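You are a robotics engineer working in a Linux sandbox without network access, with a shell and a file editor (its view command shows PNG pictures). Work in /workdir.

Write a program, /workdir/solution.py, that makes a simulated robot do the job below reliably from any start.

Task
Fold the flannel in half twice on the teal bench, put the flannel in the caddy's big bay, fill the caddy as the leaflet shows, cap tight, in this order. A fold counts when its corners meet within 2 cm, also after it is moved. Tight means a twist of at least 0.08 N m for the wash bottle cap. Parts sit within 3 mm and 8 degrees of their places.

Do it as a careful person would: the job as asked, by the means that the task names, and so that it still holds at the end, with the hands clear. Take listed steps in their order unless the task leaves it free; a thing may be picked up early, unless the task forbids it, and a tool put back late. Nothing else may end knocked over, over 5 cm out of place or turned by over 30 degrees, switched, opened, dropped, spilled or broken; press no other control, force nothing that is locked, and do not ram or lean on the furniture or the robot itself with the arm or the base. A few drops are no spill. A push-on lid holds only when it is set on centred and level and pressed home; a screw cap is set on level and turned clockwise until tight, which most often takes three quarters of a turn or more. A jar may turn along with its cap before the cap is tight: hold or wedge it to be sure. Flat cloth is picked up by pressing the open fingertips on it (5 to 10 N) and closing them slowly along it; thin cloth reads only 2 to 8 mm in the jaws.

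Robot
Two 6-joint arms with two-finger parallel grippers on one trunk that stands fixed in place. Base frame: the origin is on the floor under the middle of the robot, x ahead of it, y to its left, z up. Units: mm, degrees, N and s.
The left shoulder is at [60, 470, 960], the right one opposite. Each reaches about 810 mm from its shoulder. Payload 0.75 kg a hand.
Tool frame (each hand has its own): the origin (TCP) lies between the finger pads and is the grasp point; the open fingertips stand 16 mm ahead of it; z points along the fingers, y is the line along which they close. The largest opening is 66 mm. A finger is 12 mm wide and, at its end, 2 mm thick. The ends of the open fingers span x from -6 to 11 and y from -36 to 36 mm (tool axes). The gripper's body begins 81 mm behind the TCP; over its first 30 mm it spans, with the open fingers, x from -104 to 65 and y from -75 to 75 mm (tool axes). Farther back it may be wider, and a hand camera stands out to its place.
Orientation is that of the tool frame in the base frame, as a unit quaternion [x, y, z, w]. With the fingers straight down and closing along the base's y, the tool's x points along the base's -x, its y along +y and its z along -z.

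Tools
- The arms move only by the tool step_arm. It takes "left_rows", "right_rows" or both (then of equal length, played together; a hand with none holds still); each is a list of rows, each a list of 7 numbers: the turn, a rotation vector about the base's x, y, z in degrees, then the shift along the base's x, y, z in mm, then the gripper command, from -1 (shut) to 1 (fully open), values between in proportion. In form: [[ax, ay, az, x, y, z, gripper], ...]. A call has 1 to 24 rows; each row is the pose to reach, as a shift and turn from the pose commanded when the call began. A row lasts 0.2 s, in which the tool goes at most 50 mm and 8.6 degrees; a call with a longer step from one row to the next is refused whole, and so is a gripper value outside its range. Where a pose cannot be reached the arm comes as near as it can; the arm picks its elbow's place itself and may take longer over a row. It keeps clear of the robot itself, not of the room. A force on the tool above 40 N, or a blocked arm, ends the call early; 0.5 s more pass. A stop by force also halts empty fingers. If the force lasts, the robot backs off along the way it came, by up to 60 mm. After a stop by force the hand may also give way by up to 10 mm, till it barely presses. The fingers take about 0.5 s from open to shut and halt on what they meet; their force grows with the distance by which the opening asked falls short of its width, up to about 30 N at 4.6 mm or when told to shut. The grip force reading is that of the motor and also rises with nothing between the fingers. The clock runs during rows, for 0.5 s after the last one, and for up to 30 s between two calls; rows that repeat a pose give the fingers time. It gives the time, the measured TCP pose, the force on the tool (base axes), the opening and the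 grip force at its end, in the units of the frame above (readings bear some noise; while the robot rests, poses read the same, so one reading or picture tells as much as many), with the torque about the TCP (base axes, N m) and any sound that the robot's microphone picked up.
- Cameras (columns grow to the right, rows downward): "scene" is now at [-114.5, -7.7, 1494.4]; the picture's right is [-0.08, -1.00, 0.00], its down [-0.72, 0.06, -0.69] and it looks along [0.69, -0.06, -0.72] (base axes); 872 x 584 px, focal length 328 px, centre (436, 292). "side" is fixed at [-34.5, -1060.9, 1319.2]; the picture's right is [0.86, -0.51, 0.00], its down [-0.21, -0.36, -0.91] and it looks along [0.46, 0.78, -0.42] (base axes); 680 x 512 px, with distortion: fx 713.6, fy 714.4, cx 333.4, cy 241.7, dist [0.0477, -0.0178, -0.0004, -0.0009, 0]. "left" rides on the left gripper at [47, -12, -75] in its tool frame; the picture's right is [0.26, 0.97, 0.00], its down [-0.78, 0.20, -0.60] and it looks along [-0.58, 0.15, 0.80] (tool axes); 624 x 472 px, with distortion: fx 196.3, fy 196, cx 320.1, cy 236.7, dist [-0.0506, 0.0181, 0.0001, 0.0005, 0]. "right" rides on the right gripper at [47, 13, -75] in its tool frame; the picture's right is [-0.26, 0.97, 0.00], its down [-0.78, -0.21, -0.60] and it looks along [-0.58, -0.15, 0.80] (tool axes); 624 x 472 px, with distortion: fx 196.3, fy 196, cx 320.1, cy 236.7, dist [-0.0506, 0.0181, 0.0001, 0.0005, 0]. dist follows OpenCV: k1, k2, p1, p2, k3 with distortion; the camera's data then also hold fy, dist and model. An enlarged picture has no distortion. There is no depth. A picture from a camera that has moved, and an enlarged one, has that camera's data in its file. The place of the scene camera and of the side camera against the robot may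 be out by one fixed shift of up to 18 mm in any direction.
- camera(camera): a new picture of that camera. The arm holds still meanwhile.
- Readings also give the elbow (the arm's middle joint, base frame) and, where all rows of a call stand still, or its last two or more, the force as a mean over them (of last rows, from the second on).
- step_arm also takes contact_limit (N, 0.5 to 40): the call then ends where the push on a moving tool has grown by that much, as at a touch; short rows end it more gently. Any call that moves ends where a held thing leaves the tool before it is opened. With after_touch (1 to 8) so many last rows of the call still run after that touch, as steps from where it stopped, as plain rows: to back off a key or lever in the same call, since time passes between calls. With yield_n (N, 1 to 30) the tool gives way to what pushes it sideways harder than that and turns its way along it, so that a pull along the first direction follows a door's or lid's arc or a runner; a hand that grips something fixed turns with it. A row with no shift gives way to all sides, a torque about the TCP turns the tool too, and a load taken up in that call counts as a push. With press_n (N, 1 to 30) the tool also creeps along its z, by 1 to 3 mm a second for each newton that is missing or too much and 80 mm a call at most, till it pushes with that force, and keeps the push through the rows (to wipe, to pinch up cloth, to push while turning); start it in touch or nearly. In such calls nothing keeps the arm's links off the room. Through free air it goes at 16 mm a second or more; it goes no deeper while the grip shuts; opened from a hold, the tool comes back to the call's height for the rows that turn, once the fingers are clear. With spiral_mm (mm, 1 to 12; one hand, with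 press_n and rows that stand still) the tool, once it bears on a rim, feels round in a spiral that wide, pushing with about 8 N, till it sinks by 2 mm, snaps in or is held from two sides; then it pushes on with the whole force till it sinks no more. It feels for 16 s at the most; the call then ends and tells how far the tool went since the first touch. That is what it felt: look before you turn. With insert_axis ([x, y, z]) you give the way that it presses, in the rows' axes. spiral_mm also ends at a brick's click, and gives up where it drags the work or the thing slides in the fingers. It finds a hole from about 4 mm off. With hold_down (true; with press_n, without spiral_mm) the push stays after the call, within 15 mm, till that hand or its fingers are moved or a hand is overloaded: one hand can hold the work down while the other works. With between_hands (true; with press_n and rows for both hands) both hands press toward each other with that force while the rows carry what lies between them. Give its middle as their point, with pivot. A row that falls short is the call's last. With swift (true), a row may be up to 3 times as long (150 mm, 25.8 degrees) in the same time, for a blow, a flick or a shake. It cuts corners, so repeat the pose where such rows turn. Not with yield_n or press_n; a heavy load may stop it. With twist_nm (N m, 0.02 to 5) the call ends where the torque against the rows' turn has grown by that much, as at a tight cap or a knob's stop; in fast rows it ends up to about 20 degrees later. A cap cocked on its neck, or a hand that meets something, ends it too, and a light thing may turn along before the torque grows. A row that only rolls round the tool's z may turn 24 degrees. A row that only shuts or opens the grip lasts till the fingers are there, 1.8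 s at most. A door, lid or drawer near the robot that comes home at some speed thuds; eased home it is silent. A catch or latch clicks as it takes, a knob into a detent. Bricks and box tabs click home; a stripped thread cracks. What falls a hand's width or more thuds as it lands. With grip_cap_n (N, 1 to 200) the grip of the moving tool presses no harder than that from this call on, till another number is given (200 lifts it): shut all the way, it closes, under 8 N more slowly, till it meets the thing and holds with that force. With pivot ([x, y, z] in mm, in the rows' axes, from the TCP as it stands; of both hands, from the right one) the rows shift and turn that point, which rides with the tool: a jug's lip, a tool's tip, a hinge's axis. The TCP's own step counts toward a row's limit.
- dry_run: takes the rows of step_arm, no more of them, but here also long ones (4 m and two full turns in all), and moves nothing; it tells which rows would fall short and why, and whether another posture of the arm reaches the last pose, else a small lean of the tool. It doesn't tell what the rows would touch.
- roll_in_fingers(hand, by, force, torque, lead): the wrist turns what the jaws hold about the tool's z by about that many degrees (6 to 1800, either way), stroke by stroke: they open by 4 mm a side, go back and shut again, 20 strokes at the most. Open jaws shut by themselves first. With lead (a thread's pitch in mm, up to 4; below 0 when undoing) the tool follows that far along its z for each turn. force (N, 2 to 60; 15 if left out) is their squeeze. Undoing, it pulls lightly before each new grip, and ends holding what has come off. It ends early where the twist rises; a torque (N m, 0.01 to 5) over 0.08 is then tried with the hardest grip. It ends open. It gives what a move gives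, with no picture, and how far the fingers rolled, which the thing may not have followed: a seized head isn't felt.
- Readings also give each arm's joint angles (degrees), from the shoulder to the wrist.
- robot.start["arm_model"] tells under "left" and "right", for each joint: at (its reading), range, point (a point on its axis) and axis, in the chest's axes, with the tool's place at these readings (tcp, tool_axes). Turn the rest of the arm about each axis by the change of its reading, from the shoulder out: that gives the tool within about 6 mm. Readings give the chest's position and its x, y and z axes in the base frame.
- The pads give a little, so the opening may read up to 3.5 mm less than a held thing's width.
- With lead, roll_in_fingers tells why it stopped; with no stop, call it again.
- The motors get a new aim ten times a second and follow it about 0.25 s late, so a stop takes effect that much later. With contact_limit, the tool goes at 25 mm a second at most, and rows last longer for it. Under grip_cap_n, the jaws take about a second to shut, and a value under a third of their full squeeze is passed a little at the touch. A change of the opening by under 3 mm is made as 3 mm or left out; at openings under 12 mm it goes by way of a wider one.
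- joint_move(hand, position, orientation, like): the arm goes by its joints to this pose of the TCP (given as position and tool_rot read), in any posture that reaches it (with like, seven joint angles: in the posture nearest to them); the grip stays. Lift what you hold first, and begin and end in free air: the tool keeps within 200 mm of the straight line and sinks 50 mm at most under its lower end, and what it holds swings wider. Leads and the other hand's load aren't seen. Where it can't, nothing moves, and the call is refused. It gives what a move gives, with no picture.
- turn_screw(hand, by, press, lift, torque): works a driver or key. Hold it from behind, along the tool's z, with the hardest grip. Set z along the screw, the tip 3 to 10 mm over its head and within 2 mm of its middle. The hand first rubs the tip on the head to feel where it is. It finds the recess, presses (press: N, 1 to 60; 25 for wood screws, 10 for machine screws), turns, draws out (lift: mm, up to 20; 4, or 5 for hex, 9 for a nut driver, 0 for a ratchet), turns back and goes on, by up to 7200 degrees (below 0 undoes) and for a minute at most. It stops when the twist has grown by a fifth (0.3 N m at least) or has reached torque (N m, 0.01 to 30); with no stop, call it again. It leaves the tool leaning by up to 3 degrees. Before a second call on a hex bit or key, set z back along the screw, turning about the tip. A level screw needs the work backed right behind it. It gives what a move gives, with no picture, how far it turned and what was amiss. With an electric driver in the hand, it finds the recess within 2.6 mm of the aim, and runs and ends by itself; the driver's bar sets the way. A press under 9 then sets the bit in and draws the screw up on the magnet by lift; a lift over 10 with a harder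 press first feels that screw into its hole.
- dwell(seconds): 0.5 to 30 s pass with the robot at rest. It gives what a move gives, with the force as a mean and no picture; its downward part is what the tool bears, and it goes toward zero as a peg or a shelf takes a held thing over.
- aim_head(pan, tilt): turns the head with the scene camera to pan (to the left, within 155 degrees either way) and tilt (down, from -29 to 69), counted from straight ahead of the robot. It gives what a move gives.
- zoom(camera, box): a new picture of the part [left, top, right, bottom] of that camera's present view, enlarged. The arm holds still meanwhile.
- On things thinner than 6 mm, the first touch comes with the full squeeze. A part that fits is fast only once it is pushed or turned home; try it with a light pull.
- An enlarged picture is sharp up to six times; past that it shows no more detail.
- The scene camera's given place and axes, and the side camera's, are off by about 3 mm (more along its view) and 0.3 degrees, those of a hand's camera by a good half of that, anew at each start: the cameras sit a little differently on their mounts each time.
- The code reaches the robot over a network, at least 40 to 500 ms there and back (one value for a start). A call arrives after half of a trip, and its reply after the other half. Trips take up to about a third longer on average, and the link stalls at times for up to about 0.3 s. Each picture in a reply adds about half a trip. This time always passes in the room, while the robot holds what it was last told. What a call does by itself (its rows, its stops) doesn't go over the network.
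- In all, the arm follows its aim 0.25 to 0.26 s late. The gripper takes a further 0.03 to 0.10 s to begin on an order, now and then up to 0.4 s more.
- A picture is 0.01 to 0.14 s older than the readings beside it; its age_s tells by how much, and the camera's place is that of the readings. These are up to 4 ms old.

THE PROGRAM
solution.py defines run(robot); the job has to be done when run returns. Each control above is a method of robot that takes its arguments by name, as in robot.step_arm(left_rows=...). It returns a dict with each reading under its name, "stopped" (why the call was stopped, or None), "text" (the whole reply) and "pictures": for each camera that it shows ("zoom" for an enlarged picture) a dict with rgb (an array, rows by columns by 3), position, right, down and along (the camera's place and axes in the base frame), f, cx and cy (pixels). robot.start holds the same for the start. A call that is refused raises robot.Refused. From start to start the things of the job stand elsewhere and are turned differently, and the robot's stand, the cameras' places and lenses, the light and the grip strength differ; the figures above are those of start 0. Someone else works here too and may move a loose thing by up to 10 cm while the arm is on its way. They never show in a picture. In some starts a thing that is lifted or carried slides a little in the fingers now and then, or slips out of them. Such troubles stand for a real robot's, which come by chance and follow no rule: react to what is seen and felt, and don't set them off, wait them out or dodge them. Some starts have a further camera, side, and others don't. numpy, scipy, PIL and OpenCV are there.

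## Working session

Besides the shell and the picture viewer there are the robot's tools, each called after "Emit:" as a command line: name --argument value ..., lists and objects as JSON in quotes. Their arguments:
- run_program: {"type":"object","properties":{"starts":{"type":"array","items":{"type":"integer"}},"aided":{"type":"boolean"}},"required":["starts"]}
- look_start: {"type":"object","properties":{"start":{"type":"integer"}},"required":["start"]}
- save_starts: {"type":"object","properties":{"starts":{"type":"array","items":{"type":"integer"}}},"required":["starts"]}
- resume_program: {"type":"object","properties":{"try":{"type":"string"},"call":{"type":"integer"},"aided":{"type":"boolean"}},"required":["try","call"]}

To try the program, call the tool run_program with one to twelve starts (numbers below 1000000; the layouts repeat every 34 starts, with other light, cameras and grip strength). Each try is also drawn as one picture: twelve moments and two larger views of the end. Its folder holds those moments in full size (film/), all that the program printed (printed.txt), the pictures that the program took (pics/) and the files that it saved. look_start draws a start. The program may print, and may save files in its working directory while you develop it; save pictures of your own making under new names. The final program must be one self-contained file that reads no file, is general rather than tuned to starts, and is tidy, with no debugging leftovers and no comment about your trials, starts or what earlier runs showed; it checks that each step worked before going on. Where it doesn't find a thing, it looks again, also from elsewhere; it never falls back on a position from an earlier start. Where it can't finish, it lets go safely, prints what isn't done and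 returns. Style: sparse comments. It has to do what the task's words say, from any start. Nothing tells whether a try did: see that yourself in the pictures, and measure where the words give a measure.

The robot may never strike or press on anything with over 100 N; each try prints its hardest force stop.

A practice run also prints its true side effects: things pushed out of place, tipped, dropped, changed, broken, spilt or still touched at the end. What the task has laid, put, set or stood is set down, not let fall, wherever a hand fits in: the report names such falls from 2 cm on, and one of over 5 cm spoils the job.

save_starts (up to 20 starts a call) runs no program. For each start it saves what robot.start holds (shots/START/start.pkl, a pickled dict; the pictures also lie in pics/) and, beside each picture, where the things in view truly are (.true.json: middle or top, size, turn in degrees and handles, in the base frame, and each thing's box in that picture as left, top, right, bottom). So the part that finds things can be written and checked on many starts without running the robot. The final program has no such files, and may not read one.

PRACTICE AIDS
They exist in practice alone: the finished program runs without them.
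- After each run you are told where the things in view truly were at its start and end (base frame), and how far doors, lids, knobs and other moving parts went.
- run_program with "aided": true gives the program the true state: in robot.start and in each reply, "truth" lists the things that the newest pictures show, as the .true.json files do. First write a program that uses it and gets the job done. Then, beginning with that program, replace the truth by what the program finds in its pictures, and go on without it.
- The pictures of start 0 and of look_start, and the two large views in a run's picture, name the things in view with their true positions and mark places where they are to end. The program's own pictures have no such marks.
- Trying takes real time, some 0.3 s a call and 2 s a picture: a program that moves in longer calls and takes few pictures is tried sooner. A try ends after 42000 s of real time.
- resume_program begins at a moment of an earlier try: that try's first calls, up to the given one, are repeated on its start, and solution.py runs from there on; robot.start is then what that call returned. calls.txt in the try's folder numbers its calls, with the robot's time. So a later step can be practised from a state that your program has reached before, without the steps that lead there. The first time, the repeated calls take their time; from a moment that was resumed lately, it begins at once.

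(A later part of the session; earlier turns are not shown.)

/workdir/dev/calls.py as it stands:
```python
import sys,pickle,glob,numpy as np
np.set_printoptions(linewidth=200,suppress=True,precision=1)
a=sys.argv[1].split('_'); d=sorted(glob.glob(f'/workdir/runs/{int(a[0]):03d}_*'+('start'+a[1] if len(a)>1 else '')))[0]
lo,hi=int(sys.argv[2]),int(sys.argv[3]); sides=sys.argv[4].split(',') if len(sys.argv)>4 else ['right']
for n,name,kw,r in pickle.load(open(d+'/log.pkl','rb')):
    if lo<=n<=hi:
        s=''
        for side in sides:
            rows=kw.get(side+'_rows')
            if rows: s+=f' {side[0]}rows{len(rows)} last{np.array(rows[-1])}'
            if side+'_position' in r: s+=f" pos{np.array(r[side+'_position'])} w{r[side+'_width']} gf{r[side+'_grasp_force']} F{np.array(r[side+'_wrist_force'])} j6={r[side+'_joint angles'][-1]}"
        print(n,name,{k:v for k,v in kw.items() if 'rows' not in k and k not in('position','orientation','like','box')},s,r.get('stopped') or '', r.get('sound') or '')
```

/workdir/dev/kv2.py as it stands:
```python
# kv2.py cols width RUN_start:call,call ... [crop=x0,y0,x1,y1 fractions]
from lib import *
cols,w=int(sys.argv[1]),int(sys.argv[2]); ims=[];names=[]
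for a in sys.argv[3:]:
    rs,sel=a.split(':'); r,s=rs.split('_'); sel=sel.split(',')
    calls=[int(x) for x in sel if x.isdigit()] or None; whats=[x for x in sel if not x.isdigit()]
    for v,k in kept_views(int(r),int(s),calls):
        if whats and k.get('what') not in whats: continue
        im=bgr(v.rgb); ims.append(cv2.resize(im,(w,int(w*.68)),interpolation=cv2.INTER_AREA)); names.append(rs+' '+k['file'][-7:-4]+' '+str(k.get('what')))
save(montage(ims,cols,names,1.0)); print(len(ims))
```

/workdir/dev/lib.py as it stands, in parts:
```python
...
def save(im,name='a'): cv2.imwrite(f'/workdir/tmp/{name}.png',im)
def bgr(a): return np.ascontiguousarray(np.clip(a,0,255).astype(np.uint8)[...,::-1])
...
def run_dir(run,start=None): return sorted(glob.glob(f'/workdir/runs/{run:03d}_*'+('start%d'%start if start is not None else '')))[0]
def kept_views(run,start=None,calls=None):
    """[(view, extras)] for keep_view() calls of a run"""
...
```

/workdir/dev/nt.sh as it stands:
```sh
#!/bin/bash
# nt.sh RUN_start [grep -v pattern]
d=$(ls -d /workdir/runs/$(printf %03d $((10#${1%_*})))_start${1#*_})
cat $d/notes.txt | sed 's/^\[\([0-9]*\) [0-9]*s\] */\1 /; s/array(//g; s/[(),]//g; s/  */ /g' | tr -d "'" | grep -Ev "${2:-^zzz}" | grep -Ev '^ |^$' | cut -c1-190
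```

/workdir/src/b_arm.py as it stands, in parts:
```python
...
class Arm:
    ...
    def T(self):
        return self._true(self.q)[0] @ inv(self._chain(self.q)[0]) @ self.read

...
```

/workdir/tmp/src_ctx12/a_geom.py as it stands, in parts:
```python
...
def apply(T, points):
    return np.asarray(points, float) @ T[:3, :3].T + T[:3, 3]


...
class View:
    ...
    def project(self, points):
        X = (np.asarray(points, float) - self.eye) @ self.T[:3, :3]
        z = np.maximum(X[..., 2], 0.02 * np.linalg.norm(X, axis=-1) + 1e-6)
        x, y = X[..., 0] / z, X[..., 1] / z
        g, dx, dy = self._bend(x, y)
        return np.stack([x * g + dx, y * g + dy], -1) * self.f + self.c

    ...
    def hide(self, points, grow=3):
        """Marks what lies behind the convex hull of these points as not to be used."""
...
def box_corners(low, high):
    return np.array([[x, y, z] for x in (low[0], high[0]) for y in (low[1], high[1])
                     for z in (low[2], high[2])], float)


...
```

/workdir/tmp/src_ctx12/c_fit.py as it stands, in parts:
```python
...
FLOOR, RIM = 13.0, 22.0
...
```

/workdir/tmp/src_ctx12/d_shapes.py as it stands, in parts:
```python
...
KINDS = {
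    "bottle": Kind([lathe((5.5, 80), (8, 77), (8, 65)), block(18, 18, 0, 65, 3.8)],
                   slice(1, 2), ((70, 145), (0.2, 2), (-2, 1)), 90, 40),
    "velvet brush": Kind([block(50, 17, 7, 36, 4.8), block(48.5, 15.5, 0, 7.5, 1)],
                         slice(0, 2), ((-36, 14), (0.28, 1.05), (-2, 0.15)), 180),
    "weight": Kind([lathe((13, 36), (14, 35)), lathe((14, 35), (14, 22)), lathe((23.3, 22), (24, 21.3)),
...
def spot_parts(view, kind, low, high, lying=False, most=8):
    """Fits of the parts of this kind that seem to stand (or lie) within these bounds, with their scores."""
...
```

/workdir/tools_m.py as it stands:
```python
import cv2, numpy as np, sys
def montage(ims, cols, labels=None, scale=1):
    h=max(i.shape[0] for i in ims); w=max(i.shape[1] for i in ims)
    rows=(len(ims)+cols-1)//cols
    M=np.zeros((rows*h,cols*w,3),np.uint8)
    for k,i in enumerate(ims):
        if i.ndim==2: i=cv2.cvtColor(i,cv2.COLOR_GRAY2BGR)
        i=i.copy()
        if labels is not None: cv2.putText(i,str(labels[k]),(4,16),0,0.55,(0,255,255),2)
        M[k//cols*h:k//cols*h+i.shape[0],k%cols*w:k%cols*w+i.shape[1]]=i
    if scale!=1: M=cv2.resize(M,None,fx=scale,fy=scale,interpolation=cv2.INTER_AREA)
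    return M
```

```bash
cd /workdir/dev && python3 kv2.py 3 520 102_73:226,228,289,291,293,295 && cat ../src/d_shapes.py && sed -n 1,98p ../src/c_fit.py
```

```text
6
# ---------------------------------------------------------------- the parts: shapes (z from the foot) and colours

def lathe(*profile):
    return np.concatenate([ring(radius, z, 48) for radius, z in profile])


def block(a, b, low, high, rounding):
    ball = np.concatenate([ring(np.cos(t), np.sin(t), 16) for t in np.linspace(-np.pi / 2, np.pi / 2, 7)])
    middle, half = vec(0, 0, (low + high) / 2), vec(a, b, (high - low) / 2) - rounding
    signs = box_corners((-1, -1, -1), (1, 1, 1))
    return np.concatenate([middle + half * s + rounding * ball[(ball * s >= -1e-9).all(1)] for s in signs])


class Kind:
    """pieces: convex, top first. skin: those that bear its colour. colour: the bounds of its hue, strength and
    brightness (see tones). turn: after how many degrees it looks the same, 0 if round. label: a gap in the colour."""

    def __init__(self, pieces, skin, colour, turn=0, label=0):
        self.pieces, self.skin, self.colour = pieces, np.concatenate(pieces[skin]), colour
        self.turn, self.label = turn, label
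        self.points = np.concatenate(pieces)
        self.half, self.height = self.points[:, :2].max(0), self.points[:, 2].max()
        self.box = box_corners(np.r_[-self.half, 0], np.r_[self.half, self.height])
        self.middle = UP * (self.skin[:, 2].min() + self.skin[:, 2].max()) / 2
        self.on_side = pose(UP * self.half[1], rot((0, np.pi / 2, 0))) @ pose(-self.middle)

    def either_way(self, T):
        """T, and for a part that lies on its side also T turned end for end."""
        return [T, T @ pose(2 * self.middle, np.diag([1, -1, -1]))] if lies(T) else [T]


def lies(T):
    return T[2, 2] < 0.7


def as_level_as(T, guess):
    return nudged(guess, gap(T, guess) * vec(1, 1, 1, 0, 0, 1))


def standing_doubt(kind, T, shift, rise, turn):
    """The root of the covariance of a part's pose that rests on something level."""
    turn = turn if kind.turn or lies(T) else 0.01
    return lever(-T[:3, :3] @ kind.middle) @ np.diag(vec(shift, shift, rise, 0.3 * DEG, 0.3 * DEG, turn * DEG))


KINDS = {
    "bottle": Kind([lathe((5.5, 80), (8, 77), (8, 65)), block(18, 18, 0, 65, 3.8)],
                   slice(1, 2), ((70, 145), (0.2, 2), (-2, 1)), 90, 40),
    "velvet brush": Kind([block(50, 17, 7, 36, 4.8), block(48.5, 15.5, 0, 7.5, 1)],
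                         slice(0, 2), ((-36, 14), (0.28, 1.05), (-2, 0.15)), 180),
    "weight": Kind([lathe((13, 36), (14, 35)), lathe((14, 35), (14, 22)), lathe((23.3, 22), (24, 21.3)),
                    lathe((24, 21.3), (24, 0.7), (23.3, 0))], slice(0, 4), ((-105, -48), (0.4, 4), (-2, 1))),
    "stylus brush": Kind([lathe((6.8, 40), (12.3, 35.7), (12.3, 19.8)), lathe((4.65, 19.8), (4.65, 3), (2.8, 0))],
                         slice(0, 1), ((-13, 16), (0.68, 4), (-2, 1))),
    "stand": Kind([lathe((5.7, 17)), lathe((20, 17)), lathe((20, 17), (20, 0))],
                  slice(1, 3), ((-50, -24), (0.32, 1.1), (-1.5, 1)), label=14),
    "adapter": Kind([lathe((4.05, 17.7)), lathe((18.5, 18), (19, 17.5)), lathe((19, 17.5), (19, 0))],
                    slice(1, 2), ((-40, 40), (0.14, 0.4), (-0.35, 2))),
    "cap": Kind([lathe((12.1, 18), (13.6, 15.3), (13.6, 0))], slice(0, 1), ((-40, 40), (0.13, 0.4), (-0.4, 2))),
}


def tones(view):
    """Each pixel against the teal bench: the direction and the size of its change in log(R/G) and log(B/G),
    and its change in log(G)."""
    if not hasattr(view, "tones"):
        level = np.log(cv2.GaussianBlur(view.rgb.astype(np.float32), (0, 0), 0.7) + 12)
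        t = np.dstack([level[..., 0] - level[..., 1], level[..., 2] - level[..., 1], level[..., 1]])
        some, teal = t[::4, ::4].reshape(-1, 3), vec(-0.22, -0.07, 4.9)
        bench = some[(np.abs(some - teal) < (0.15, 0.12, 0.5)).all(1)]
        t -= (np.median(bench, 0) if len(bench) > len(some) / 12 else teal).astype(np.float32)
        view.tones = np.degrees(np.arctan2(t[..., 1], t[..., 0])), np.hypot(t[..., 0], t[..., 1]), t[..., 2]
    return view.tones


def coloured(view, colour):
    like = (~view.hidden).astype(np.float32)
    for value, (low, high), edge in zip(tones(view), colour, (6, 0.06, 0.2)):
        like *= np.clip(np.minimum(value - low, high - value) / edge + 0.5, 0, 1)
    return like


def closed(mask, radius):
    pad = int(radius) + 2
    grown = cv2.distanceTransform(np.pad(~mask, pad, constant_values=True).astype(np.uint8), cv2.DIST_L2, 5) <= radius
    return cv2.distanceTransform(grown.astype(np.uint8), cv2.DIST_L2, 5)[pad:-pad, pad:-pad] > radius


def likeness(view, kind, near):
    like = coloured(view, kind.colour)
    if kind.label:
        like = np.maximum(like, closed(cv2.blur(like, (3, 3)) > 0.5, kind.label / 2 * view.scale(near)) & ~view.hidden)
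    return like


def outline_of(pieces, view, T, step=4.0):
    """Points on the outlines of convex pieces, each of which hides those after it, with outward normals."""
    found, covered = [], np.zeros(view.hidden.shape, np.uint8)
    for piece in pieces:
        pixels = np.clip(view.project(apply(T, piece)), -3000, 3000)
        hull = cv2.convexHull(pixels.astype(np.float32), returnPoints=False).ravel()
        loop = np.r_[hull, hull[0]]
        sides = np.diff(pixels[loop], axis=0)
        run = np.r_[0, np.cumsum(np.linalg.norm(sides, axis=1) + 1e-9)]
        count = int(np.clip(run[-1] / step, 16, 400))
        at = np.arange(0.5, count) * run[-1] / count
        local = np.stack([np.interp(at, run, piece[loop, k]) for k in range(3)], 1)
        side = unit(sides[np.searchsorted(run, at) - 1])
        spots = view.project(apply(T, local))
        keep = view.sees(spots) & (view.pick(covered, spots) == 0)
        found.append((local[keep], spots[keep], np.c_[side[:, 1], -side[:, 0]][keep]))
        polygon = pixels[hull].round().astype(np.int32)
        cv2.fillConvexPoly(covered, polygon, 1)
        cv2.polylines(covered, [polygon], True, 1, 3)
    return [np.concatenate(column) for column in zip(*found)]


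def seek(view, kind, like, T, root):
    """Draws poses about T (root: the root of their covariance) until the outline parts the kind's colour from
    the rest. Returns how well it does so, from 0 to 1, and the pose."""
    rng, scale, score = np.random.default_rng(0), view.scale(T[:3, 3]), 0.0
    for shrink, band in ((1, 4.5), (0.5, 3.2), (0.25, 2.2), (0.1, 1.8)):
        local, _, normals = outline_of([kind.skin], view, T, 3 * scale)
        if len(local) < 8:
            return 0.0, T
        draws = rng.normal(size=(500, root.shape[1])) @ root.T * shrink
        draws[0] = 0
        arm = local @ T[:3, :3].T
        swing = np.cross(draws[:, None, 3:], arm)
        pixels = view.project(T[:3, 3] + arm + draws[:, None, :3] + swing + np.cross(draws[:, None, 3:], swing) / 2)
        steps = [normals * max(band * scale, 1.2) * share for share in (0.4, 1)]
        scores = sum((view.pick(like, pixels - d) - view.pick(like, pixels + d)) * view.sees(pixels + d, 0)
                     for d in steps).mean(1) / 2
        score, T = float(scores.max()), nudged(T, draws[scores.argmax()])
    inner = view.project(apply(T, np.concatenate([local + (local.mean(0) - local) * s for s in (0.2, 0.4, 0.6)])))
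    seen = view.sees(inner, 0)
    return score * min(1, 1.25 * view.pick(like, inner[seen]).sum() / max(seen.sum(), 1)), T


def fit_part(view, kind, T, cov, guess=None):
    scale = view.scale(T[:3, 3])
    image = 16 * np.sqrt(cv2.GaussianBlur(view.rgb.astype(np.float32), (0, 0), max(0.6, scale / 5)))

    def edges(view, T):
        return outline_of(kind.pieces, view, T, max(2.0, scale))

    stages = [(edges, image, max(2.0, np.round(2 * reach * scale) / 2), 1.5) for reach in (1.8, 1.2, 0.8, 0.6)]
    return Fit(view, T, cov, stages, guess, near=max(0.8, 0.3 * scale))


def locate(view, kind, guess, root):
    """The best fit of a part about guess (root: the root of its covariance), and how much of its colour is there."""
    like = likeness(view, kind, guess[:3, 3])
    cov = root @ root.T
    fits = [fit_part(view, kind, guess, cov)]
    for width in (0.5, 1.0):
        if max(fit.share for fit in fits) < 0.8:
            fits.append(fit_part(view, kind, seek(view, kind, like, guess, root * width)[1], cov, guess))
    best = max(fits, key=lambda fit: fit.share + 0.04 * (fit is fits[0]))
    return best, seek(view, kind, like, best.T, np.diag(vec(0.3, 0.3, 0.3, 0, 0, 0)))[0]


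def spot_parts(view, kind, low, high, lying=False, most=8):
    """Fits of the parts of this kind that seem to stand (or lie) within these bounds, with their scores."""
    like = likeness(view, kind, np.r_[np.add(low, high)[:2] / 2, BENCH])
    plan, rest = Plan(low, high, 3.0), kind.on_side if lying else np.eye(4)
    flat, valid = plan.warp(view, BENCH + apply(rest, kind.middle)[2], cv2.GaussianBlur(like, (0, 0), 1.0))
    size = np.sqrt(apply(rest, kind.skin)[:, :2].max(0).prod()) / 3
    blob = cv2.GaussianBlur(flat * valid, (0, 0), 0.7 * size) - 0.7 * cv2.GaussianBlur(flat * valid, (0, 0), 2 * size)
    peaks = np.argwhere((blob > 0.08) & (blob >= ndimage.maximum_filter(blob, 9)))
    found = []
    for cell in sorted(peaks, key=lambda cell: -blob[tuple(cell)])[:most]:
        starts = [flat_pose(*plan.world(cell), yaw) @ rest for yaw in range(0, 180 if lying else kind.turn or 1, 30)]
        hits = [seek(view, kind, like, T, standing_doubt(kind, T, 7, 0, 12)) for T in starts]
        for score, T in sorted(hits, key=lambda hit: -hit[0])[:3 if lying else 1]:
            for T in kind.either_way(T) if score > 0.42 and view.sees(view.project(apply(T, kind.middle)), 0) else []:
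                root = standing_doubt(kind, T, 3, 1, 8)
                fit = fit_part(view, kind, T, root @ root.T)
                fit.T = as_level_as(fit.T, T)
                found.append((score, fit))
    return [(score, fit) for score, fit in found if fit.share > 0.38]
# ---------------------------------------------------------------- fitting models to edges

# One finger and its carriage, as convex pieces in the tool frame, counted from its inner face.
FINGER = [
    np.array([[x, y, z] for ends, y, z in [((-1, 9.2), -1, 14.7), ((-1, 9.2), 3.5, 14.7), ((-23, 21), 4, -46),
                                           ((-21, 19), 28, -40)] for x in ends]),
    np.array([[x, y, z] for ends, z in [((-23, 22), -42), ((-28, 29.5), -55), ((-24, 22), -76)] for x in ends
              for y in (4, 29)]),
]


def profiles(image, pixels, normals, offsets, along=(-1, 0, 1)):
    """Samples of the image across each edge."""
    tangents = np.stack([-normals[:, 1], normals[:, 0]], 1)
    line = pixels[:, None] + normals[:, None] * offsets[None, :, None]
    return sum(cv2.remap(image, (line + k * tangents[:, None]).astype(np.float32), None, cv2.INTER_LINEAR,
                         borderMode=cv2.BORDER_REPLICATE) for k in along) / len(along)


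def find_edges(image, pixels, normals, reach, least):
    """The nearest strong step along each normal: a rise in a grey image, any change in a colour one."""
    offsets = np.arange(-reach - 2.5, reach + 2.6, 0.5)
    slope = 2 * ndimage.gaussian_filter1d(profiles(image, pixels, normals, offsets), 1.6, axis=1, order=1)
    if slope.ndim == 3:
        slope = np.sqrt((slope ** 2).mean(2))
    peak = (slope[:, 1:-1] >= slope[:, :-2]) & (slope[:, 1:-1] >= slope[:, 2:]) & (slope[:, 1:-1] > least)
    score = peak * np.sqrt(np.maximum(slope[:, 1:-1], 0)) * np.exp(-0.7 * (offsets[1:-1] / reach) ** 2)
    k = score[:, 4:-4].argmax(1) + 5
    rows = np.arange(len(pixels))
    a, b, c = slope[rows, k - 1], slope[rows, k], slope[rows, k + 1]
    found = offsets[k] + 0.25 * np.clip((a - c) / np.minimum(a - 2 * b + c, -1e-6), -1, 1)
    return found, peak[rows, k - 1]


def edge_normals(view, points, tangents):
    pixels = view.project(points)
    t = unit(view.project(points + 0.3 * tangents) - pixels)
    return pixels, np.stack([-t[:, 1], t[:, 0]], 1)


class Fit:
    """A model's pose in a view, refined from a guess with covariance cov by laying its edges on the picture's."""

    def __init__(self, view, T, cov, stages, guess=None, near=0.8):
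        self.T, self.cov, self.share, self.count = T, cov, 0.0, 0
        guess = T if guess is None else guess
        prior = np.linalg.inv(cov)
        for edges, image, reach, least in stages:
            local, pixels, normals = edges(view, self.T)
            total = len(local)
            if total < 15:
                return
            offset, found = find_edges(image, pixels, normals, reach, least)
            if found.sum() < 12:
                return
            local, normals = local[found], normals[found]
            target = pixels[found] + normals * offset[found, None]
            for scale in (0.5, 0.3, 0.2, 0.15):
                points = apply(self.T, local)
                pixels = view.project(points)
                miss = ((target - pixels) * normals).sum(1)
                pull = np.stack([((view.project(points + 0.01 * e) - pixels) * normals).sum(1)
                                 for e in np.eye(3)], 1) * 100
                J = np.c_[pull, np.cross(points - self.T[:3, 3], pull)]
                # Neighbouring edge points err together, so each counts for less.
                weight = 0.5 / (1 + (miss / (scale * max(reach, 2.5))) ** 2) / max(1, reach / 3) ** 2
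                self.info = J.T @ (J * weight[:, None])
                step = np.linalg.solve(self.info + prior, J.T @ (weight * miss) + prior @ gap(guess, self.T))
                self.T = nudged(self.T, step)
        self.cov = np.linalg.inv(self.info + prior)
        self.count = int((np.abs(miss - J @ step) < near).sum())
        self.share = self.count / total


def fit_fingers(view, mount, width):
    """The camera's true place on the hand, from the outline of the open fingertips; None if they don't show."""
    heel, toe = vec(-0.44, width / 2 - 0.68, 14.15), vec(8.64, width / 2 - 0.68, 14.15)
    lines = [(heel, toe - heel, np.linspace(0.15, 0.85, 7)), (heel, vec(-0.358, 0.098, -1), np.linspace(2, 40, 14)),
             (toe + vec(0, 3.53, 0), vec(0.215, 0.392, -1), np.linspace(2, 22, 9))]
    local, tangents, cores = np.array([np.array([start + way * k, unit(way), (0, width / 2 + 4, -4)]) * (1, side, 1)
                                       for side in (-1, 1) for start, way, steps in lines
                                       for k in steps]).transpose(1, 0, 2)

    def edges(view, T):
        pixels, normals = edge_normals(view, apply(T, local), tangents)
        outward = np.sign(((pixels - view.project(apply(T, cores))) * normals).sum(1))
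        return local, pixels, normals * outward[:, None]

    view = copy.copy(view)
    view.T = mount
    grey = 16 * np.sqrt(view.rgb.max(2).astype(np.float32))
    M = lever(-mount[:3, 3])
    fit = Fit(view, np.eye(4), M @ spread(2.0, 0.2) @ M.T, [(edges, grey, reach, 3) for reach in (9, 7, 5, 3, 2)])
    return inv(fit.T) @ mount if fit.share > 0.8 else None


# ---------------------------------------------------------------- the caddy (its own frame, z from the bench)
```

View /workdir/tmp/a.png

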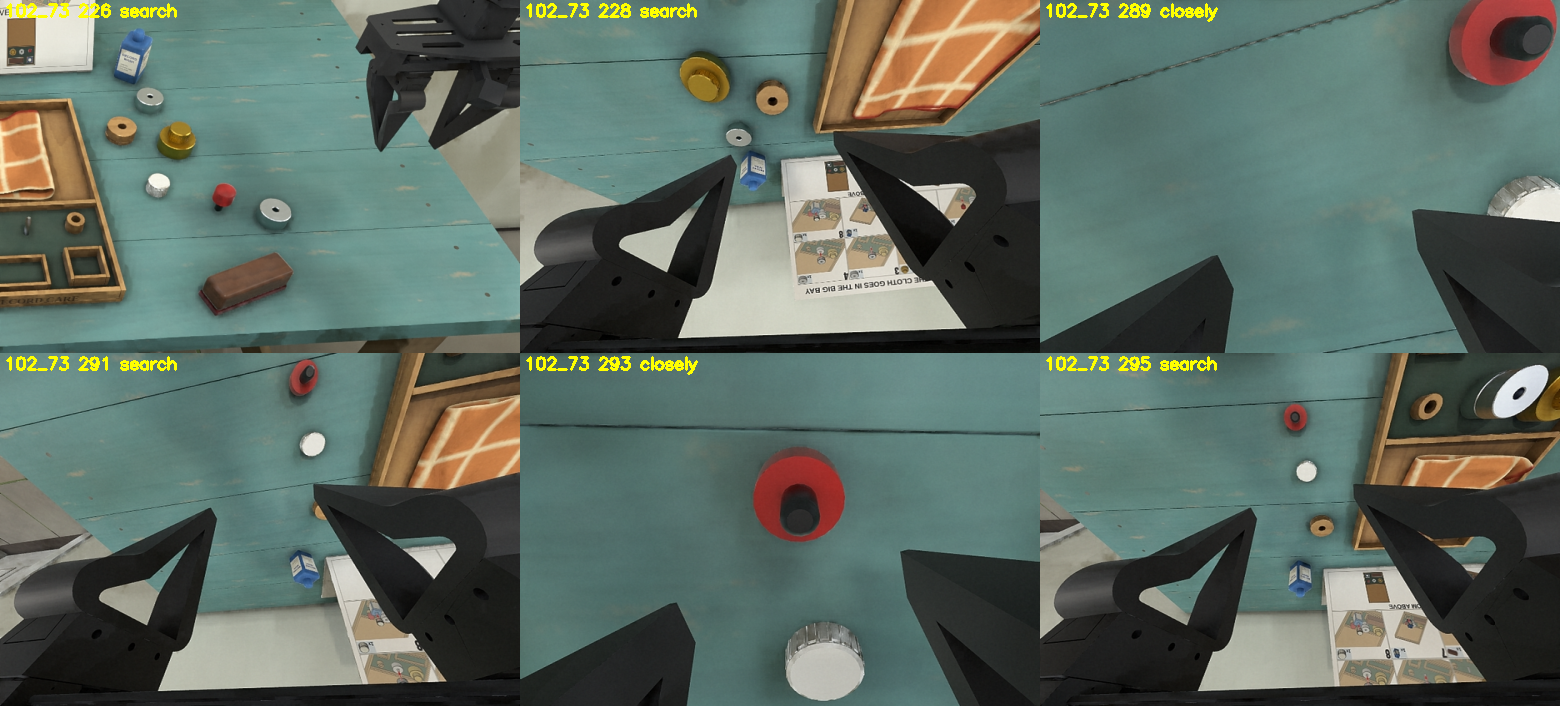

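```bash
cd /workdir/dev && python3 kv2.py 4 400 102_73:230,232,240,250,252,260,270,272 && ls ../runs/102_start73 ../runs/102_start73/film | tr '\n' ' ' | cut -c1-1500; grep -n -i "sound\|thud\|click" ../runs/102_start73/notes.txt ../runs/102_start73/calls.txt | head; python3 - <<'EOF'
import pickle
log=pickle.load(open('/workdir/runs/102_start73/log.pkl','rb'))
for n,name,kw,r in log:
    if 226<=n<=290 and ('sound' in r or 'hear' in r.get('text','') or 'ound' in r.get('text','')): print(n,name,{k:v for k,v in r.items() if 'ound' in k}, [l for l in r['text'].split('\n') if 'ound' in l or 'hear' in l])
print(log[250][3].keys())
EOF
```

```text
8
../runs/102_start73: calls.txt ck_beside.pkl ck_cal.pkl ck_draped.pkl ck_fold1.pkl ck_fold2.pkl ck_inside.pkl ck_over1.pkl ck_over2.pkl ck_part1.pkl ck_part2.pkl ck_part3.pkl ck_stowed.pkl ck_turned.pkl film film.png log.pkl notes.txt pics printed.txt solution.py view_033.pkl view_041.pkl view_044.pkl view_045.pkl view_054.pkl view_055.pkl view_057.pkl view_058.pkl view_059.pkl view_062.pkl view_063.pkl view_064.pkl view_067.pkl view_068.pkl view_069.pkl view_072.pkl view_073.pkl view_074.pkl view_079.pkl view_084.pkl view_097.pkl view_100.pkl view_101.pkl view_107.pkl view_108.pkl view_111.pkl view_112.pkl view_114.pkl view_115.pkl view_116.pkl view_119.pkl view_120.pkl view_121.pkl view_127.pkl view_132.pkl view_133.pkl view_151.pkl view_155.pkl view_162.pkl view_179.pkl view_197.pkl view_205.pkl view_213.pkl view_218.pkl view_225.pkl view_226.pkl view_228.pkl view_230.pkl view_232.pkl view_240.pkl view_248.pkl view_250.pkl view_252.pkl view_260.pkl view_268.pkl view_270.pkl view_272.pkl view_280.pkl view_287.pkl view_289.pkl view_291.pkl view_293.pkl view_295.pkl view_297.pkl view_299.pkl view_301.pkl view_303.pkl view_305.pkl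 view_307.pkl view_309.pkl view_312.pkl  ../runs/102_start73/film: 00_0s.png 01_22s.png 02_61s.png 03_84s.png 04_108s.png 05_136s.png 06_194s.png 07_247s.png 08_308s.png 09_387s.png 10_532s.png 11_601s.png 
249 step_arm {} ['heard: thud']
dict_keys(['stopped', 'text', '2.41 times; it has an f, cx and cy of its own', 'pictures'])
```

View /workdir/tmp/a.png

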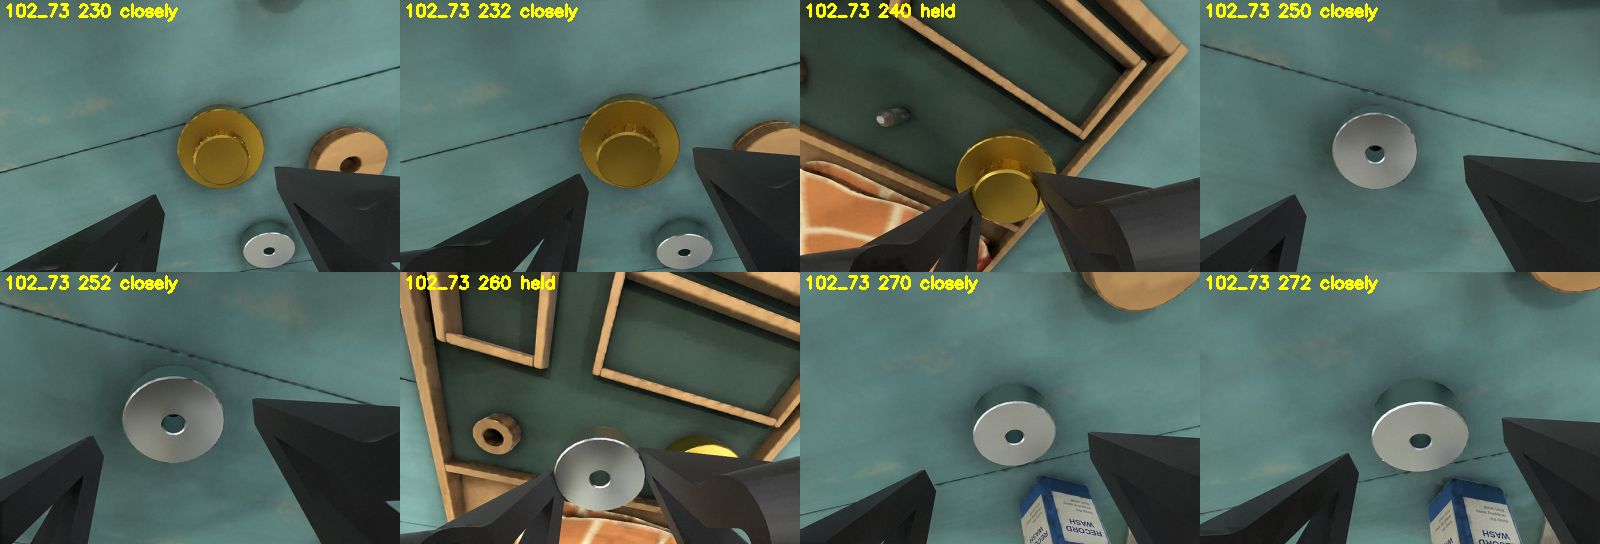

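```bash
cd /workdir/dev && python3 calls.py 102_73 244 253 right | cut -c1-220; python3 - <<'EOF'
import pickle,glob
for f in sorted(glob.glob('/workdir/runs/*/log.pkl')):
    try: log=pickle.load(open(f,'rb'))
    except Exception as e: continue
    s=[(n,[l for l in r.get('text','').split('\n') if 'heard' in l][0][7:]) for n,name,kw,r in log if 'heard' in r.get('text','')]
    if s: print(f.split('/')[-2],s)
EOF
```

```text
244 step_arm {}  rrows3 last[ -0.2   0.1   0.5  -2.7  -0.3 -14.4  -1. ] pos[469.9 -99.2 798.9] w27.4 gf27.9 F[-5.7 -5.7 -2. ] j6=-0.8  
245 step_arm {}  rrows2 last[ -0.    0.    0.2   0.3  -0.2 -11.8  -1. ] pos[470.5 -98.9 791.2] w27.4 gf28.4 F[-2.1 -1.5  2.9] j6=-0.9  
246 step_arm {}  rrows2 last[0.  0.  0.  0.  0.  0.  0.1] pos[472.2 -97.4 789.8] w37.4 gf0.1 F[3. 4. 3.] j6=-1.0  
247 step_arm {}  rrows6 last[ 1.5 -1.5 -0.4  3.6  4.6 52.5  0.1] pos[473.9 -95.7 828.3] w37.4 gf0.1 F[ 7.3  5.2 -2.1] j6=-1.0  
248 zoom {'camera': 'right'}   
249 step_arm {}  rrows19 last[  -2.3    2.7  -14.1   10.8 -401.6  -34.1    0.7] pos[ 485.1 -488.2  815.2] w56.2 gf0.1 F[-0.1  0.2  1. ] j6=-30.5  
250 zoom {'camera': 'right'}   
251 step_arm {}  rrows6 last[  0.2  -0.    0.2   2.4  -1.1 -32.9   0.7] pos[ 486.2 -489.6  780.5] w56.2 gf0.1 F[-1.5  1.3  2.8] j6=-31.4  
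252 zoom {'camera': 'right'}   
253 step_arm {}  rrows3 last[  0.   -0.1   0.2   0.4   3.7 -21.3   0.7] pos[ 487.6 -490.   760.5] w56.2 gf0.1 F[-0.2 -0.1  2.2] j6=-31.1  Traceback (most recent call last):
  File "<stdin>", line 5, in <module>
ValueError: not enough values to unpack (expected 4, got 2)
```

```bash
cd /workdir/dev && python3 - <<'EOF'
import pickle,glob
for f in sorted(glob.glob('/workdir/runs/*/log.pkl')):
    try:
        log=pickle.load(open(f,'rb'))
        s=[(n,[l for l in r.get('text','').split('\n') if 'heard' in l][0][7:]) for n,name,kw,r in log if 'heard' in r.get('text','')]
    except Exception as e: continue
    if s: print(f.split('/')[-2],s)
EOF
grep -l "SEATED" ../runs/*/notes.txt | sed 's/.*runs.//; s/.notes.txt//' | tr '\n' ' '
```

```text
040_start6 [(241, 'thud, thud, thud')]
102_start73 [(249, 'thud')]
```

```bash
cd /workdir/dev && for r in 036_7 040_6 040_7 058_7 035_14; do echo == $r; ./nt.sh $r 'settle|sight|stock|caddy|TRUE' | grep -E "STOP|pick|gripped|SEATED|in hand|set down|TROUBLE" | grep -B3 -A5 -E "STOP|set down" | cut -c1-150 | head -40; done
```

```text
== 036_7
60 SEATED adapter -1.12
60 pick adapter 8.32 tilt 0.00 facing 15.00 9.5 38 True 20 0
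68 gripped 37.10 17.50 [0.35 0.45 0.61]
70 STOP stopped in row 4 right hand: the held thing left the tool; the commanded pose is now the measured one
70 STOPPED adapter stopped in row 4 right hand: the held thing left the tool; the commanded pose is now the measured one
70 TROUBLE stopped in row 4 right hand: the held thing left the tool; the commanded pose is now the measured one
== 040_6
158 gripped 25.80 15.20 [ 0.37 -0.68 0.67]
161 in hand cap 0.71 0.82 49 [-1.07 -0.27 -3.09 0.1 0.12 -0. ]
169 SEATED cap 1.91
213 STOP stopped in row 12 right hand: the torque grew by the amount asked; the commanded pose is now the measured one
220 STOP stopped in row 9 right hand: the torque grew by the amount asked; the commanded pose is now the measured one
228 STOP stopped in row 12 right hand: the torque grew by the amount asked; the commanded pose is now the measured one
235 STOP stopped in row 10 right hand: the torque grew by the amount asked; the commanded pose is now the measured one
238 TROUBLE the cap is not screwed tight
== 040_7
91 SEATED stylus brush 0.82
91 pick velvet brush 34.08 tilt 16.00 facing 65.49 22 34 False 20 0
98 gripped 33.30 18.40 [ 0.75 0.12 -0.02]
100 STOP stopped in row 8 right hand: the held thing left the tool; the commanded pose is now the measured one
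100 STOPPED velvet brush stopped in row 8 right hand: the held thing left the tool; the commanded pose is now the measured one
107 pick velvet brush 11.38 tilt 0.00 facing 50.38 22 34 False 20 0
114 gripped 33.70 17.60 [0.51 0.37 0.46]
117 in hand velvet brush 0.50 0.46 125 [ 1.37 0.33 -2.68 0.58 0.28 0.12]
117 in hand velvet brush 0.57 0.58 162 [-2.85 -0.17 -9.06 0.84 -9.02 0.7 ]
127 SEATED velvet brush None
== 058_7
310 SEATED velvet brush -0.93
310 pick bottle 4.48 tilt 0.00 facing 74.77 48 36 False 15 0
317 gripped 34.90 15.00 [ 1. -0.07 0.82]
319 STOP stopped in row 7 right hand: the held thing left the tool; the commanded pose is now the measured one
319 STOPPED bottle stopped in row 7 right hand: the held thing left the tool; the commanded pose is now the measured one
326 pick bottle 132.24 tilt 90.08 facing -31.61 48 36 False 15 0
333 gripped 34.90 14.80 [ 0.21 -0.61 -0.26]
334 set down bottle [ 447.27 -361.88 740. ]
336 in hand bottle 0.65 0.67 168 [-1.53 0.02 -0.17 0.01 -0.71 -0.6 ]
340 pick bottle 7.10 tilt 38.00 facing 15.60 48 36 False 15 0
347 gripped 34.90 14.20 [ 0.69 -0.22 -0.22]
351 in hand bottle 0.95 0.94 154 [-0.11 -0.15 -0.54 -0.67 0.14 -0.01]
366 in hand bottle 0.97 0.84 136 [ 1.18 -0.02 1.56 -0.24 1. 0.2 ]
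== 035_14
141 gripped 25.80 14.10 [ 0.12 0.32 -0.66]
145 in hand cap 0.71 0.84 56 [ 1.64 -0.33 -0.42 0.15 0.34 -0.01]
151 SEATED cap 2.36
183 STOP stopped in row 11 right hand: the torque grew by the amount asked; the commanded pose is now the measured one
190 STOP stopped in row 3 right hand: the torque grew by the amount asked; the commanded pose is now the measured one
199 STOP stopped in row 3 right hand: the torque grew by the amount asked; the commanded pose is now the measured one
207 STOP stopped in row 3 right hand: the torque grew by the amount asked; the commanded pose is now the measured one
215 STOP stopped in row 5 right hand: the torque grew by the amount asked; the commanded pose is now the measured one
225 STOP stopped in row 4 right hand: the torque grew by the amount asked; the commanded pose is now the measured one
232 STOP stopped in row 3 right hand: the torque grew by the amount asked; the commanded pose is now the measured one
239 STOP stopped in row 3 right hand: the torque grew by the amount asked; the commanded pose is now the measured one
246 STOP stopped in row 5 right hand: the torque grew by the amount asked; the commanded pose is now the measured one
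253 STOP stopped in row 4 right hand: the torque grew by the amount asked; the commanded pose is now the measured one
262 STOP stopped in row 5 right hand: the torque grew by the amount asked; the commanded pose is now the measured one
264 TROUBLE the cap is not screwed tight
```

```bash
cd /workdir/dev && cat lib.py | head -70; sed -n 118,239p ../src/a_geom.py
```

```text
import sys,glob,os,json,pickle,time
sys.path.insert(0,'/workdir')
from tools_m import montage
for _f in sorted(glob.glob('/workdir/src/[a-y]_*.py')): exec(compile(open(_f).read(),_f,'exec'))
np.set_printoptions(linewidth=200,suppress=True,precision=2)
def load_pic(path):
    d=json.load(open(path[:-4]+'.json')); d['rgb']=np.ascontiguousarray(cv2.imread(path)[...,::-1]); return d
def shot(k): return pickle.load(open(f'/workdir/shots/{k}/start.pkl','rb'))
def truth(k):
    T={}
    for f in glob.glob(f'/workdir/shots/{k}/pics/*.true.json'):
        for th in json.load(open(f))['things']: T[(th['name'],tuple(th.get('centre',th.get('top'))))]=th
    return list(T.values())
def save(im,name='a'): cv2.imwrite(f'/workdir/tmp/{name}.png',im)
def bgr(a): return np.ascontiguousarray(np.clip(a,0,255).astype(np.uint8)[...,::-1])
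def dots(view,px,K=2,box=None,im=None,col=(255,255,255)):
    box=np.array(box if box is not None else [0,0,*view.size]).astype(int)
    if im is None: im=cv2.resize(bgr(view.rgb[box[1]:box[3],box[0]:box[2]]),None,fx=K,fy=K,interpolation=cv2.INTER_CUBIC)
    for u in px: cv2.circle(im,tuple(int(a) for a in (u-box[:2]+.5)*K),1,col,-1)
    return im
def note(*a): print(*a)
def load_log(run):
    d=glob.glob(f'/workdir/runs/{run:03d}_*')[0]
    return d,pickle.load(open(d+'/log.pkl','rb'))
def keep_view(*a,**k): pass
def checkpoint(*a): pass
def cloth_note(*a,**k): pass
class Fake:
    pass
def run_dir(run,start=None): return sorted(glob.glob(f'/workdir/runs/{run:03d}_*'+('start%d'%start if start is not None else '')))[0]
def kept_views(run,start=None,calls=None):
    """[(view, extras)] for keep_view() calls of a run"""
    d=run_dir(run,start); pics={}
    for f in glob.glob(d+'/pics/*.png'):
        j=json.load(open(f[:-4]+'.json')); pics[f]=j
    out=[]
    for f in sorted(glob.glob(d+'/view_*.pkl')):
        if calls is not None and int(f[-7:-4]) not in calls: continue
        k=pickle.load(open(f,'rb')); v=View.__new__(View); v.__dict__.update(k.pop('view')[1])
        if 'jpg' in v.__dict__:
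            import zlib
            v.rgb=cv2.imdecode(v.__dict__.pop('jpg'),1); v.hidden=np.unpackbits(np.frombuffer(zlib.decompress(v.hidden),np.uint8))[:v.rgb[...,0].size].reshape(v.rgb.shape[:2])>0
        if 'rgb' not in v.__dict__:
            g=min(pics,key=lambda g:norm(np.array(pics[g]['position'])-v.told[:3,3])+abs(pics[g]['f']-v.f[0])+abs(pics[g]['cx']-.5-v.c[0]))
            v.rgb=np.ascontiguousarray(cv2.imread(g)[...,::-1])
        if 'hidden' not in v.__dict__: v.hidden=np.zeros(v.rgb.shape[:2],bool)
        k['file']=f; out.append((v,k))
    return out
def hand_pose(p, facing, lean=0.0, lean_to=None):
    """Fingers down with the camera looking toward facing; the tips lean out toward lean_to."""
    R = rot(UP * facing * DEG) @ np.diag([-1.0, 1.0, -1.0])
    way = toward(facing if lean_to is None else lean_to)
    return pose(p, rot(np.cross(way, UP) * lean * DEG) @ R)


def facing_of(T):
    return heading(np.cross(T[:3, 1], UP))


class View:
    """A picture with its camera."""

    def __init__(self, picture):
        self.rgb = np.asarray(picture["rgb"])
        axes = np.column_stack([picture["right"], picture["down"], picture["along"]])
        self.T = self.told = pose(picture["position"], square_up(axes))
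        self.f = vec(picture["f"], picture.get("fy", picture["f"]))
        self.c = vec(picture["cx"], picture["cy"]) - 0.5
        self.dist = np.array(picture.get("dist", [0.0] * 5), float)
        self.size = vec(self.rgb.shape[1], self.rgb.shape[0])
        self.hidden = np.zeros(self.rgb.shape[:2], bool)

    @property
    def eye(self):
        return self.T[:3, 3]

    def _bend(self, x, y):
        k1, k2, p1, p2, k3 = self.dist
        r2 = np.minimum(x * x + y * y, 6.0)
        return (1 + r2 * (k1 + r2 * (k2 + r2 * k3)),
                2 * p1 * x * y + p2 * (r2 + 2 * x * x), p1 * (r2 + 2 * y * y) + 2 * p2 * x * y)

    def project(self, points):
        X = (np.asarray(points, float) - self.eye) @ self.T[:3, :3]
        z = np.maximum(X[..., 2], 0.02 * np.linalg.norm(X, axis=-1) + 1e-6)
        x, y = X[..., 0] / z, X[..., 1] / z
        g, dx, dy = self._bend(x, y)
        return np.stack([x * g + dx, y * g + dy], -1) * self.f + self.c

    def rays(self, pixels):
        d = (np.asarray(pixels, float) - self.c) / self.f
        x, y = d[..., 0], d[..., 1]
        for _ in range(8 if self.dist.any() else 0):
            g, dx, dy = self._bend(x, y)
            x, y = (d[..., 0] - dx) / g, (d[..., 1] - dy) / g
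        return unit(np.stack([x, y, np.ones_like(x)], -1) @ self.T[:3, :3].T)

    def on_plane(self, pixels, z):
        D = self.rays(pixels)
        return self.eye + D * ((z - self.eye[2]) / np.minimum(D[..., 2], -1e-3))[..., None]

    def sees(self, pixels, margin=5):
        inside = ((pixels >= margin) & (pixels <= self.size - 1 - margin)).all(-1)
        return inside & ~self.pick(self.hidden, pixels)

    def scale(self, point):
        """Pixels to a millimetre at this point."""
        return self.f[0] / max((np.asarray(point) - self.eye) @ self.T[:3, 2], 20.0)

    def pick(self, image, pixels):
        at = np.clip(pixels, 0, self.size - 1).round().astype(int)
        return image[at[..., 1], at[..., 0]]

    def box_about(self, points, margin=3):
        """The part of the picture to enlarge so that it shows these points."""
        pixels = self.project(points)
        half = np.clip(max((np.ptp(pixels, axis=0) / 2 + margin) / self.size), 1 / 12, 0.5) * self.size
        middle = np.clip((pixels.min(0) + pixels.max(0)) / 2, half, self.size - half)
        return [int(v) for v in np.clip(np.r_[middle - half, middle + half].round(), 0, np.r_[self.size, self.size])]

    def hide(self, points, grow=3):
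        """Marks what lies behind the convex hull of these points as not to be used."""
        hull = cv2.convexHull(np.clip(self.project(points), -3000, 3000).round().astype(np.int32))
        mask = np.zeros(self.hidden.shape, np.uint8)
        cv2.fillConvexPoly(mask, hull, 1)
        if grow:
            cv2.polylines(mask, [hull], True, 1, 2 * grow)
        self.hidden = self.hidden | (mask > 0)


class Plan:
    """A level grid over the bench: rows run along x, columns along y."""

    def __init__(self, low, high, step):
        self.low, self.step = np.asarray(low, float)[:2], step
        self.shape = tuple(np.ceil((np.asarray(high)[:2] - self.low) / step).astype(int) + 1)
        self.xy = self.world(np.stack(np.indices(self.shape), -1))

    def world(self, cells):
        return self.low + np.asarray(cells, float) * self.step

    def cells(self, points):
        return (np.asarray(points, float)[..., :2] - self.low) / self.step

    def warp(self, view, z, image=None):
        """The picture laid out on the plane at height z, and where it is valid."""
        pixels = view.project(np.dstack([self.xy, np.full(self.shape, float(z))]))
        image = view.rgb if image is None else image
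        flat = cv2.remap(image, pixels.astype(np.float32), None, cv2.INTER_LINEAR,
                         borderMode=cv2.BORDER_REPLICATE)
        return flat.astype(np.float32), view.sees(pixels, 1)

    def fill(self, polygon):
        mask = np.zeros(self.shape, np.uint8)
        cv2.fillPoly(mask, [(self.cells(polygon)[:, ::-1] * 16).round().astype(np.int32)], 1, shift=4)
        return mask > 0


def widened(points, margin):
    return box_corners(points.min(0) - margin, points.max(0) + margin)


def box_corners(low, high):
    return np.array([[x, y, z] for x in (low[0], high[0]) for y in (low[1], high[1])
                     for z in (low[2], high[2])], float)


def ring(radius, z, count=24):
    a = np.arange(count) * 2 * np.pi / count
    return np.stack([radius * np.cos(a), radius * np.sin(a), np.full(count, float(z))], 1)
```

```bash
cd /workdir/dev && cat > /tmp/t.py <<'EOF'
from lib import *
v,k=kept_views(102,73,[228])[0]
ck=pickle.load(open(run_dir(102,73)+'/ck_stowed.pkl','rb')); C=ck['job']['caddy']
P=apply(C, box_corners((-165, -103, 0), (165, 103, RIM)))
print(v.project(P).round(), v.f)
a=copy.copy(v); a.hide(P,1)
b=copy.copy(v); b.hide((P[:,None,None]+(P[None]-P[:,None])[:,:,None]*np.linspace(0,1,12)[:,None]).reshape(-1,3),1)
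ims=[]
for w in (a,b):
    im=bgr(w.rgb); im[w.hidden]=im[w.hidden]//2+(60,0,60); ims.append(im)
    print([(round(s,2),round(f.share,2),f.T[:3,3].round()) for s,f in spot_parts(w,KINDS['velvet brush'],k['low'],k['high'])])
save(montage(ims,2,['now','dense'],1.0))
EOF
PYTHONPATH=. python3 /tmp/t.py
```

```text
Traceback (most recent call last):
  File "/tmp/t.py", line 1, in <module>
    from lib import *
  File "/workdir/dev/lib.py", line 3, in <module>
    from tools_m import montage
  File "/workdir/tools_m.py", line 1, in <module>
    import cv2, numpy as np, sys
ModuleNotFoundError: No module named 'cv2'
```

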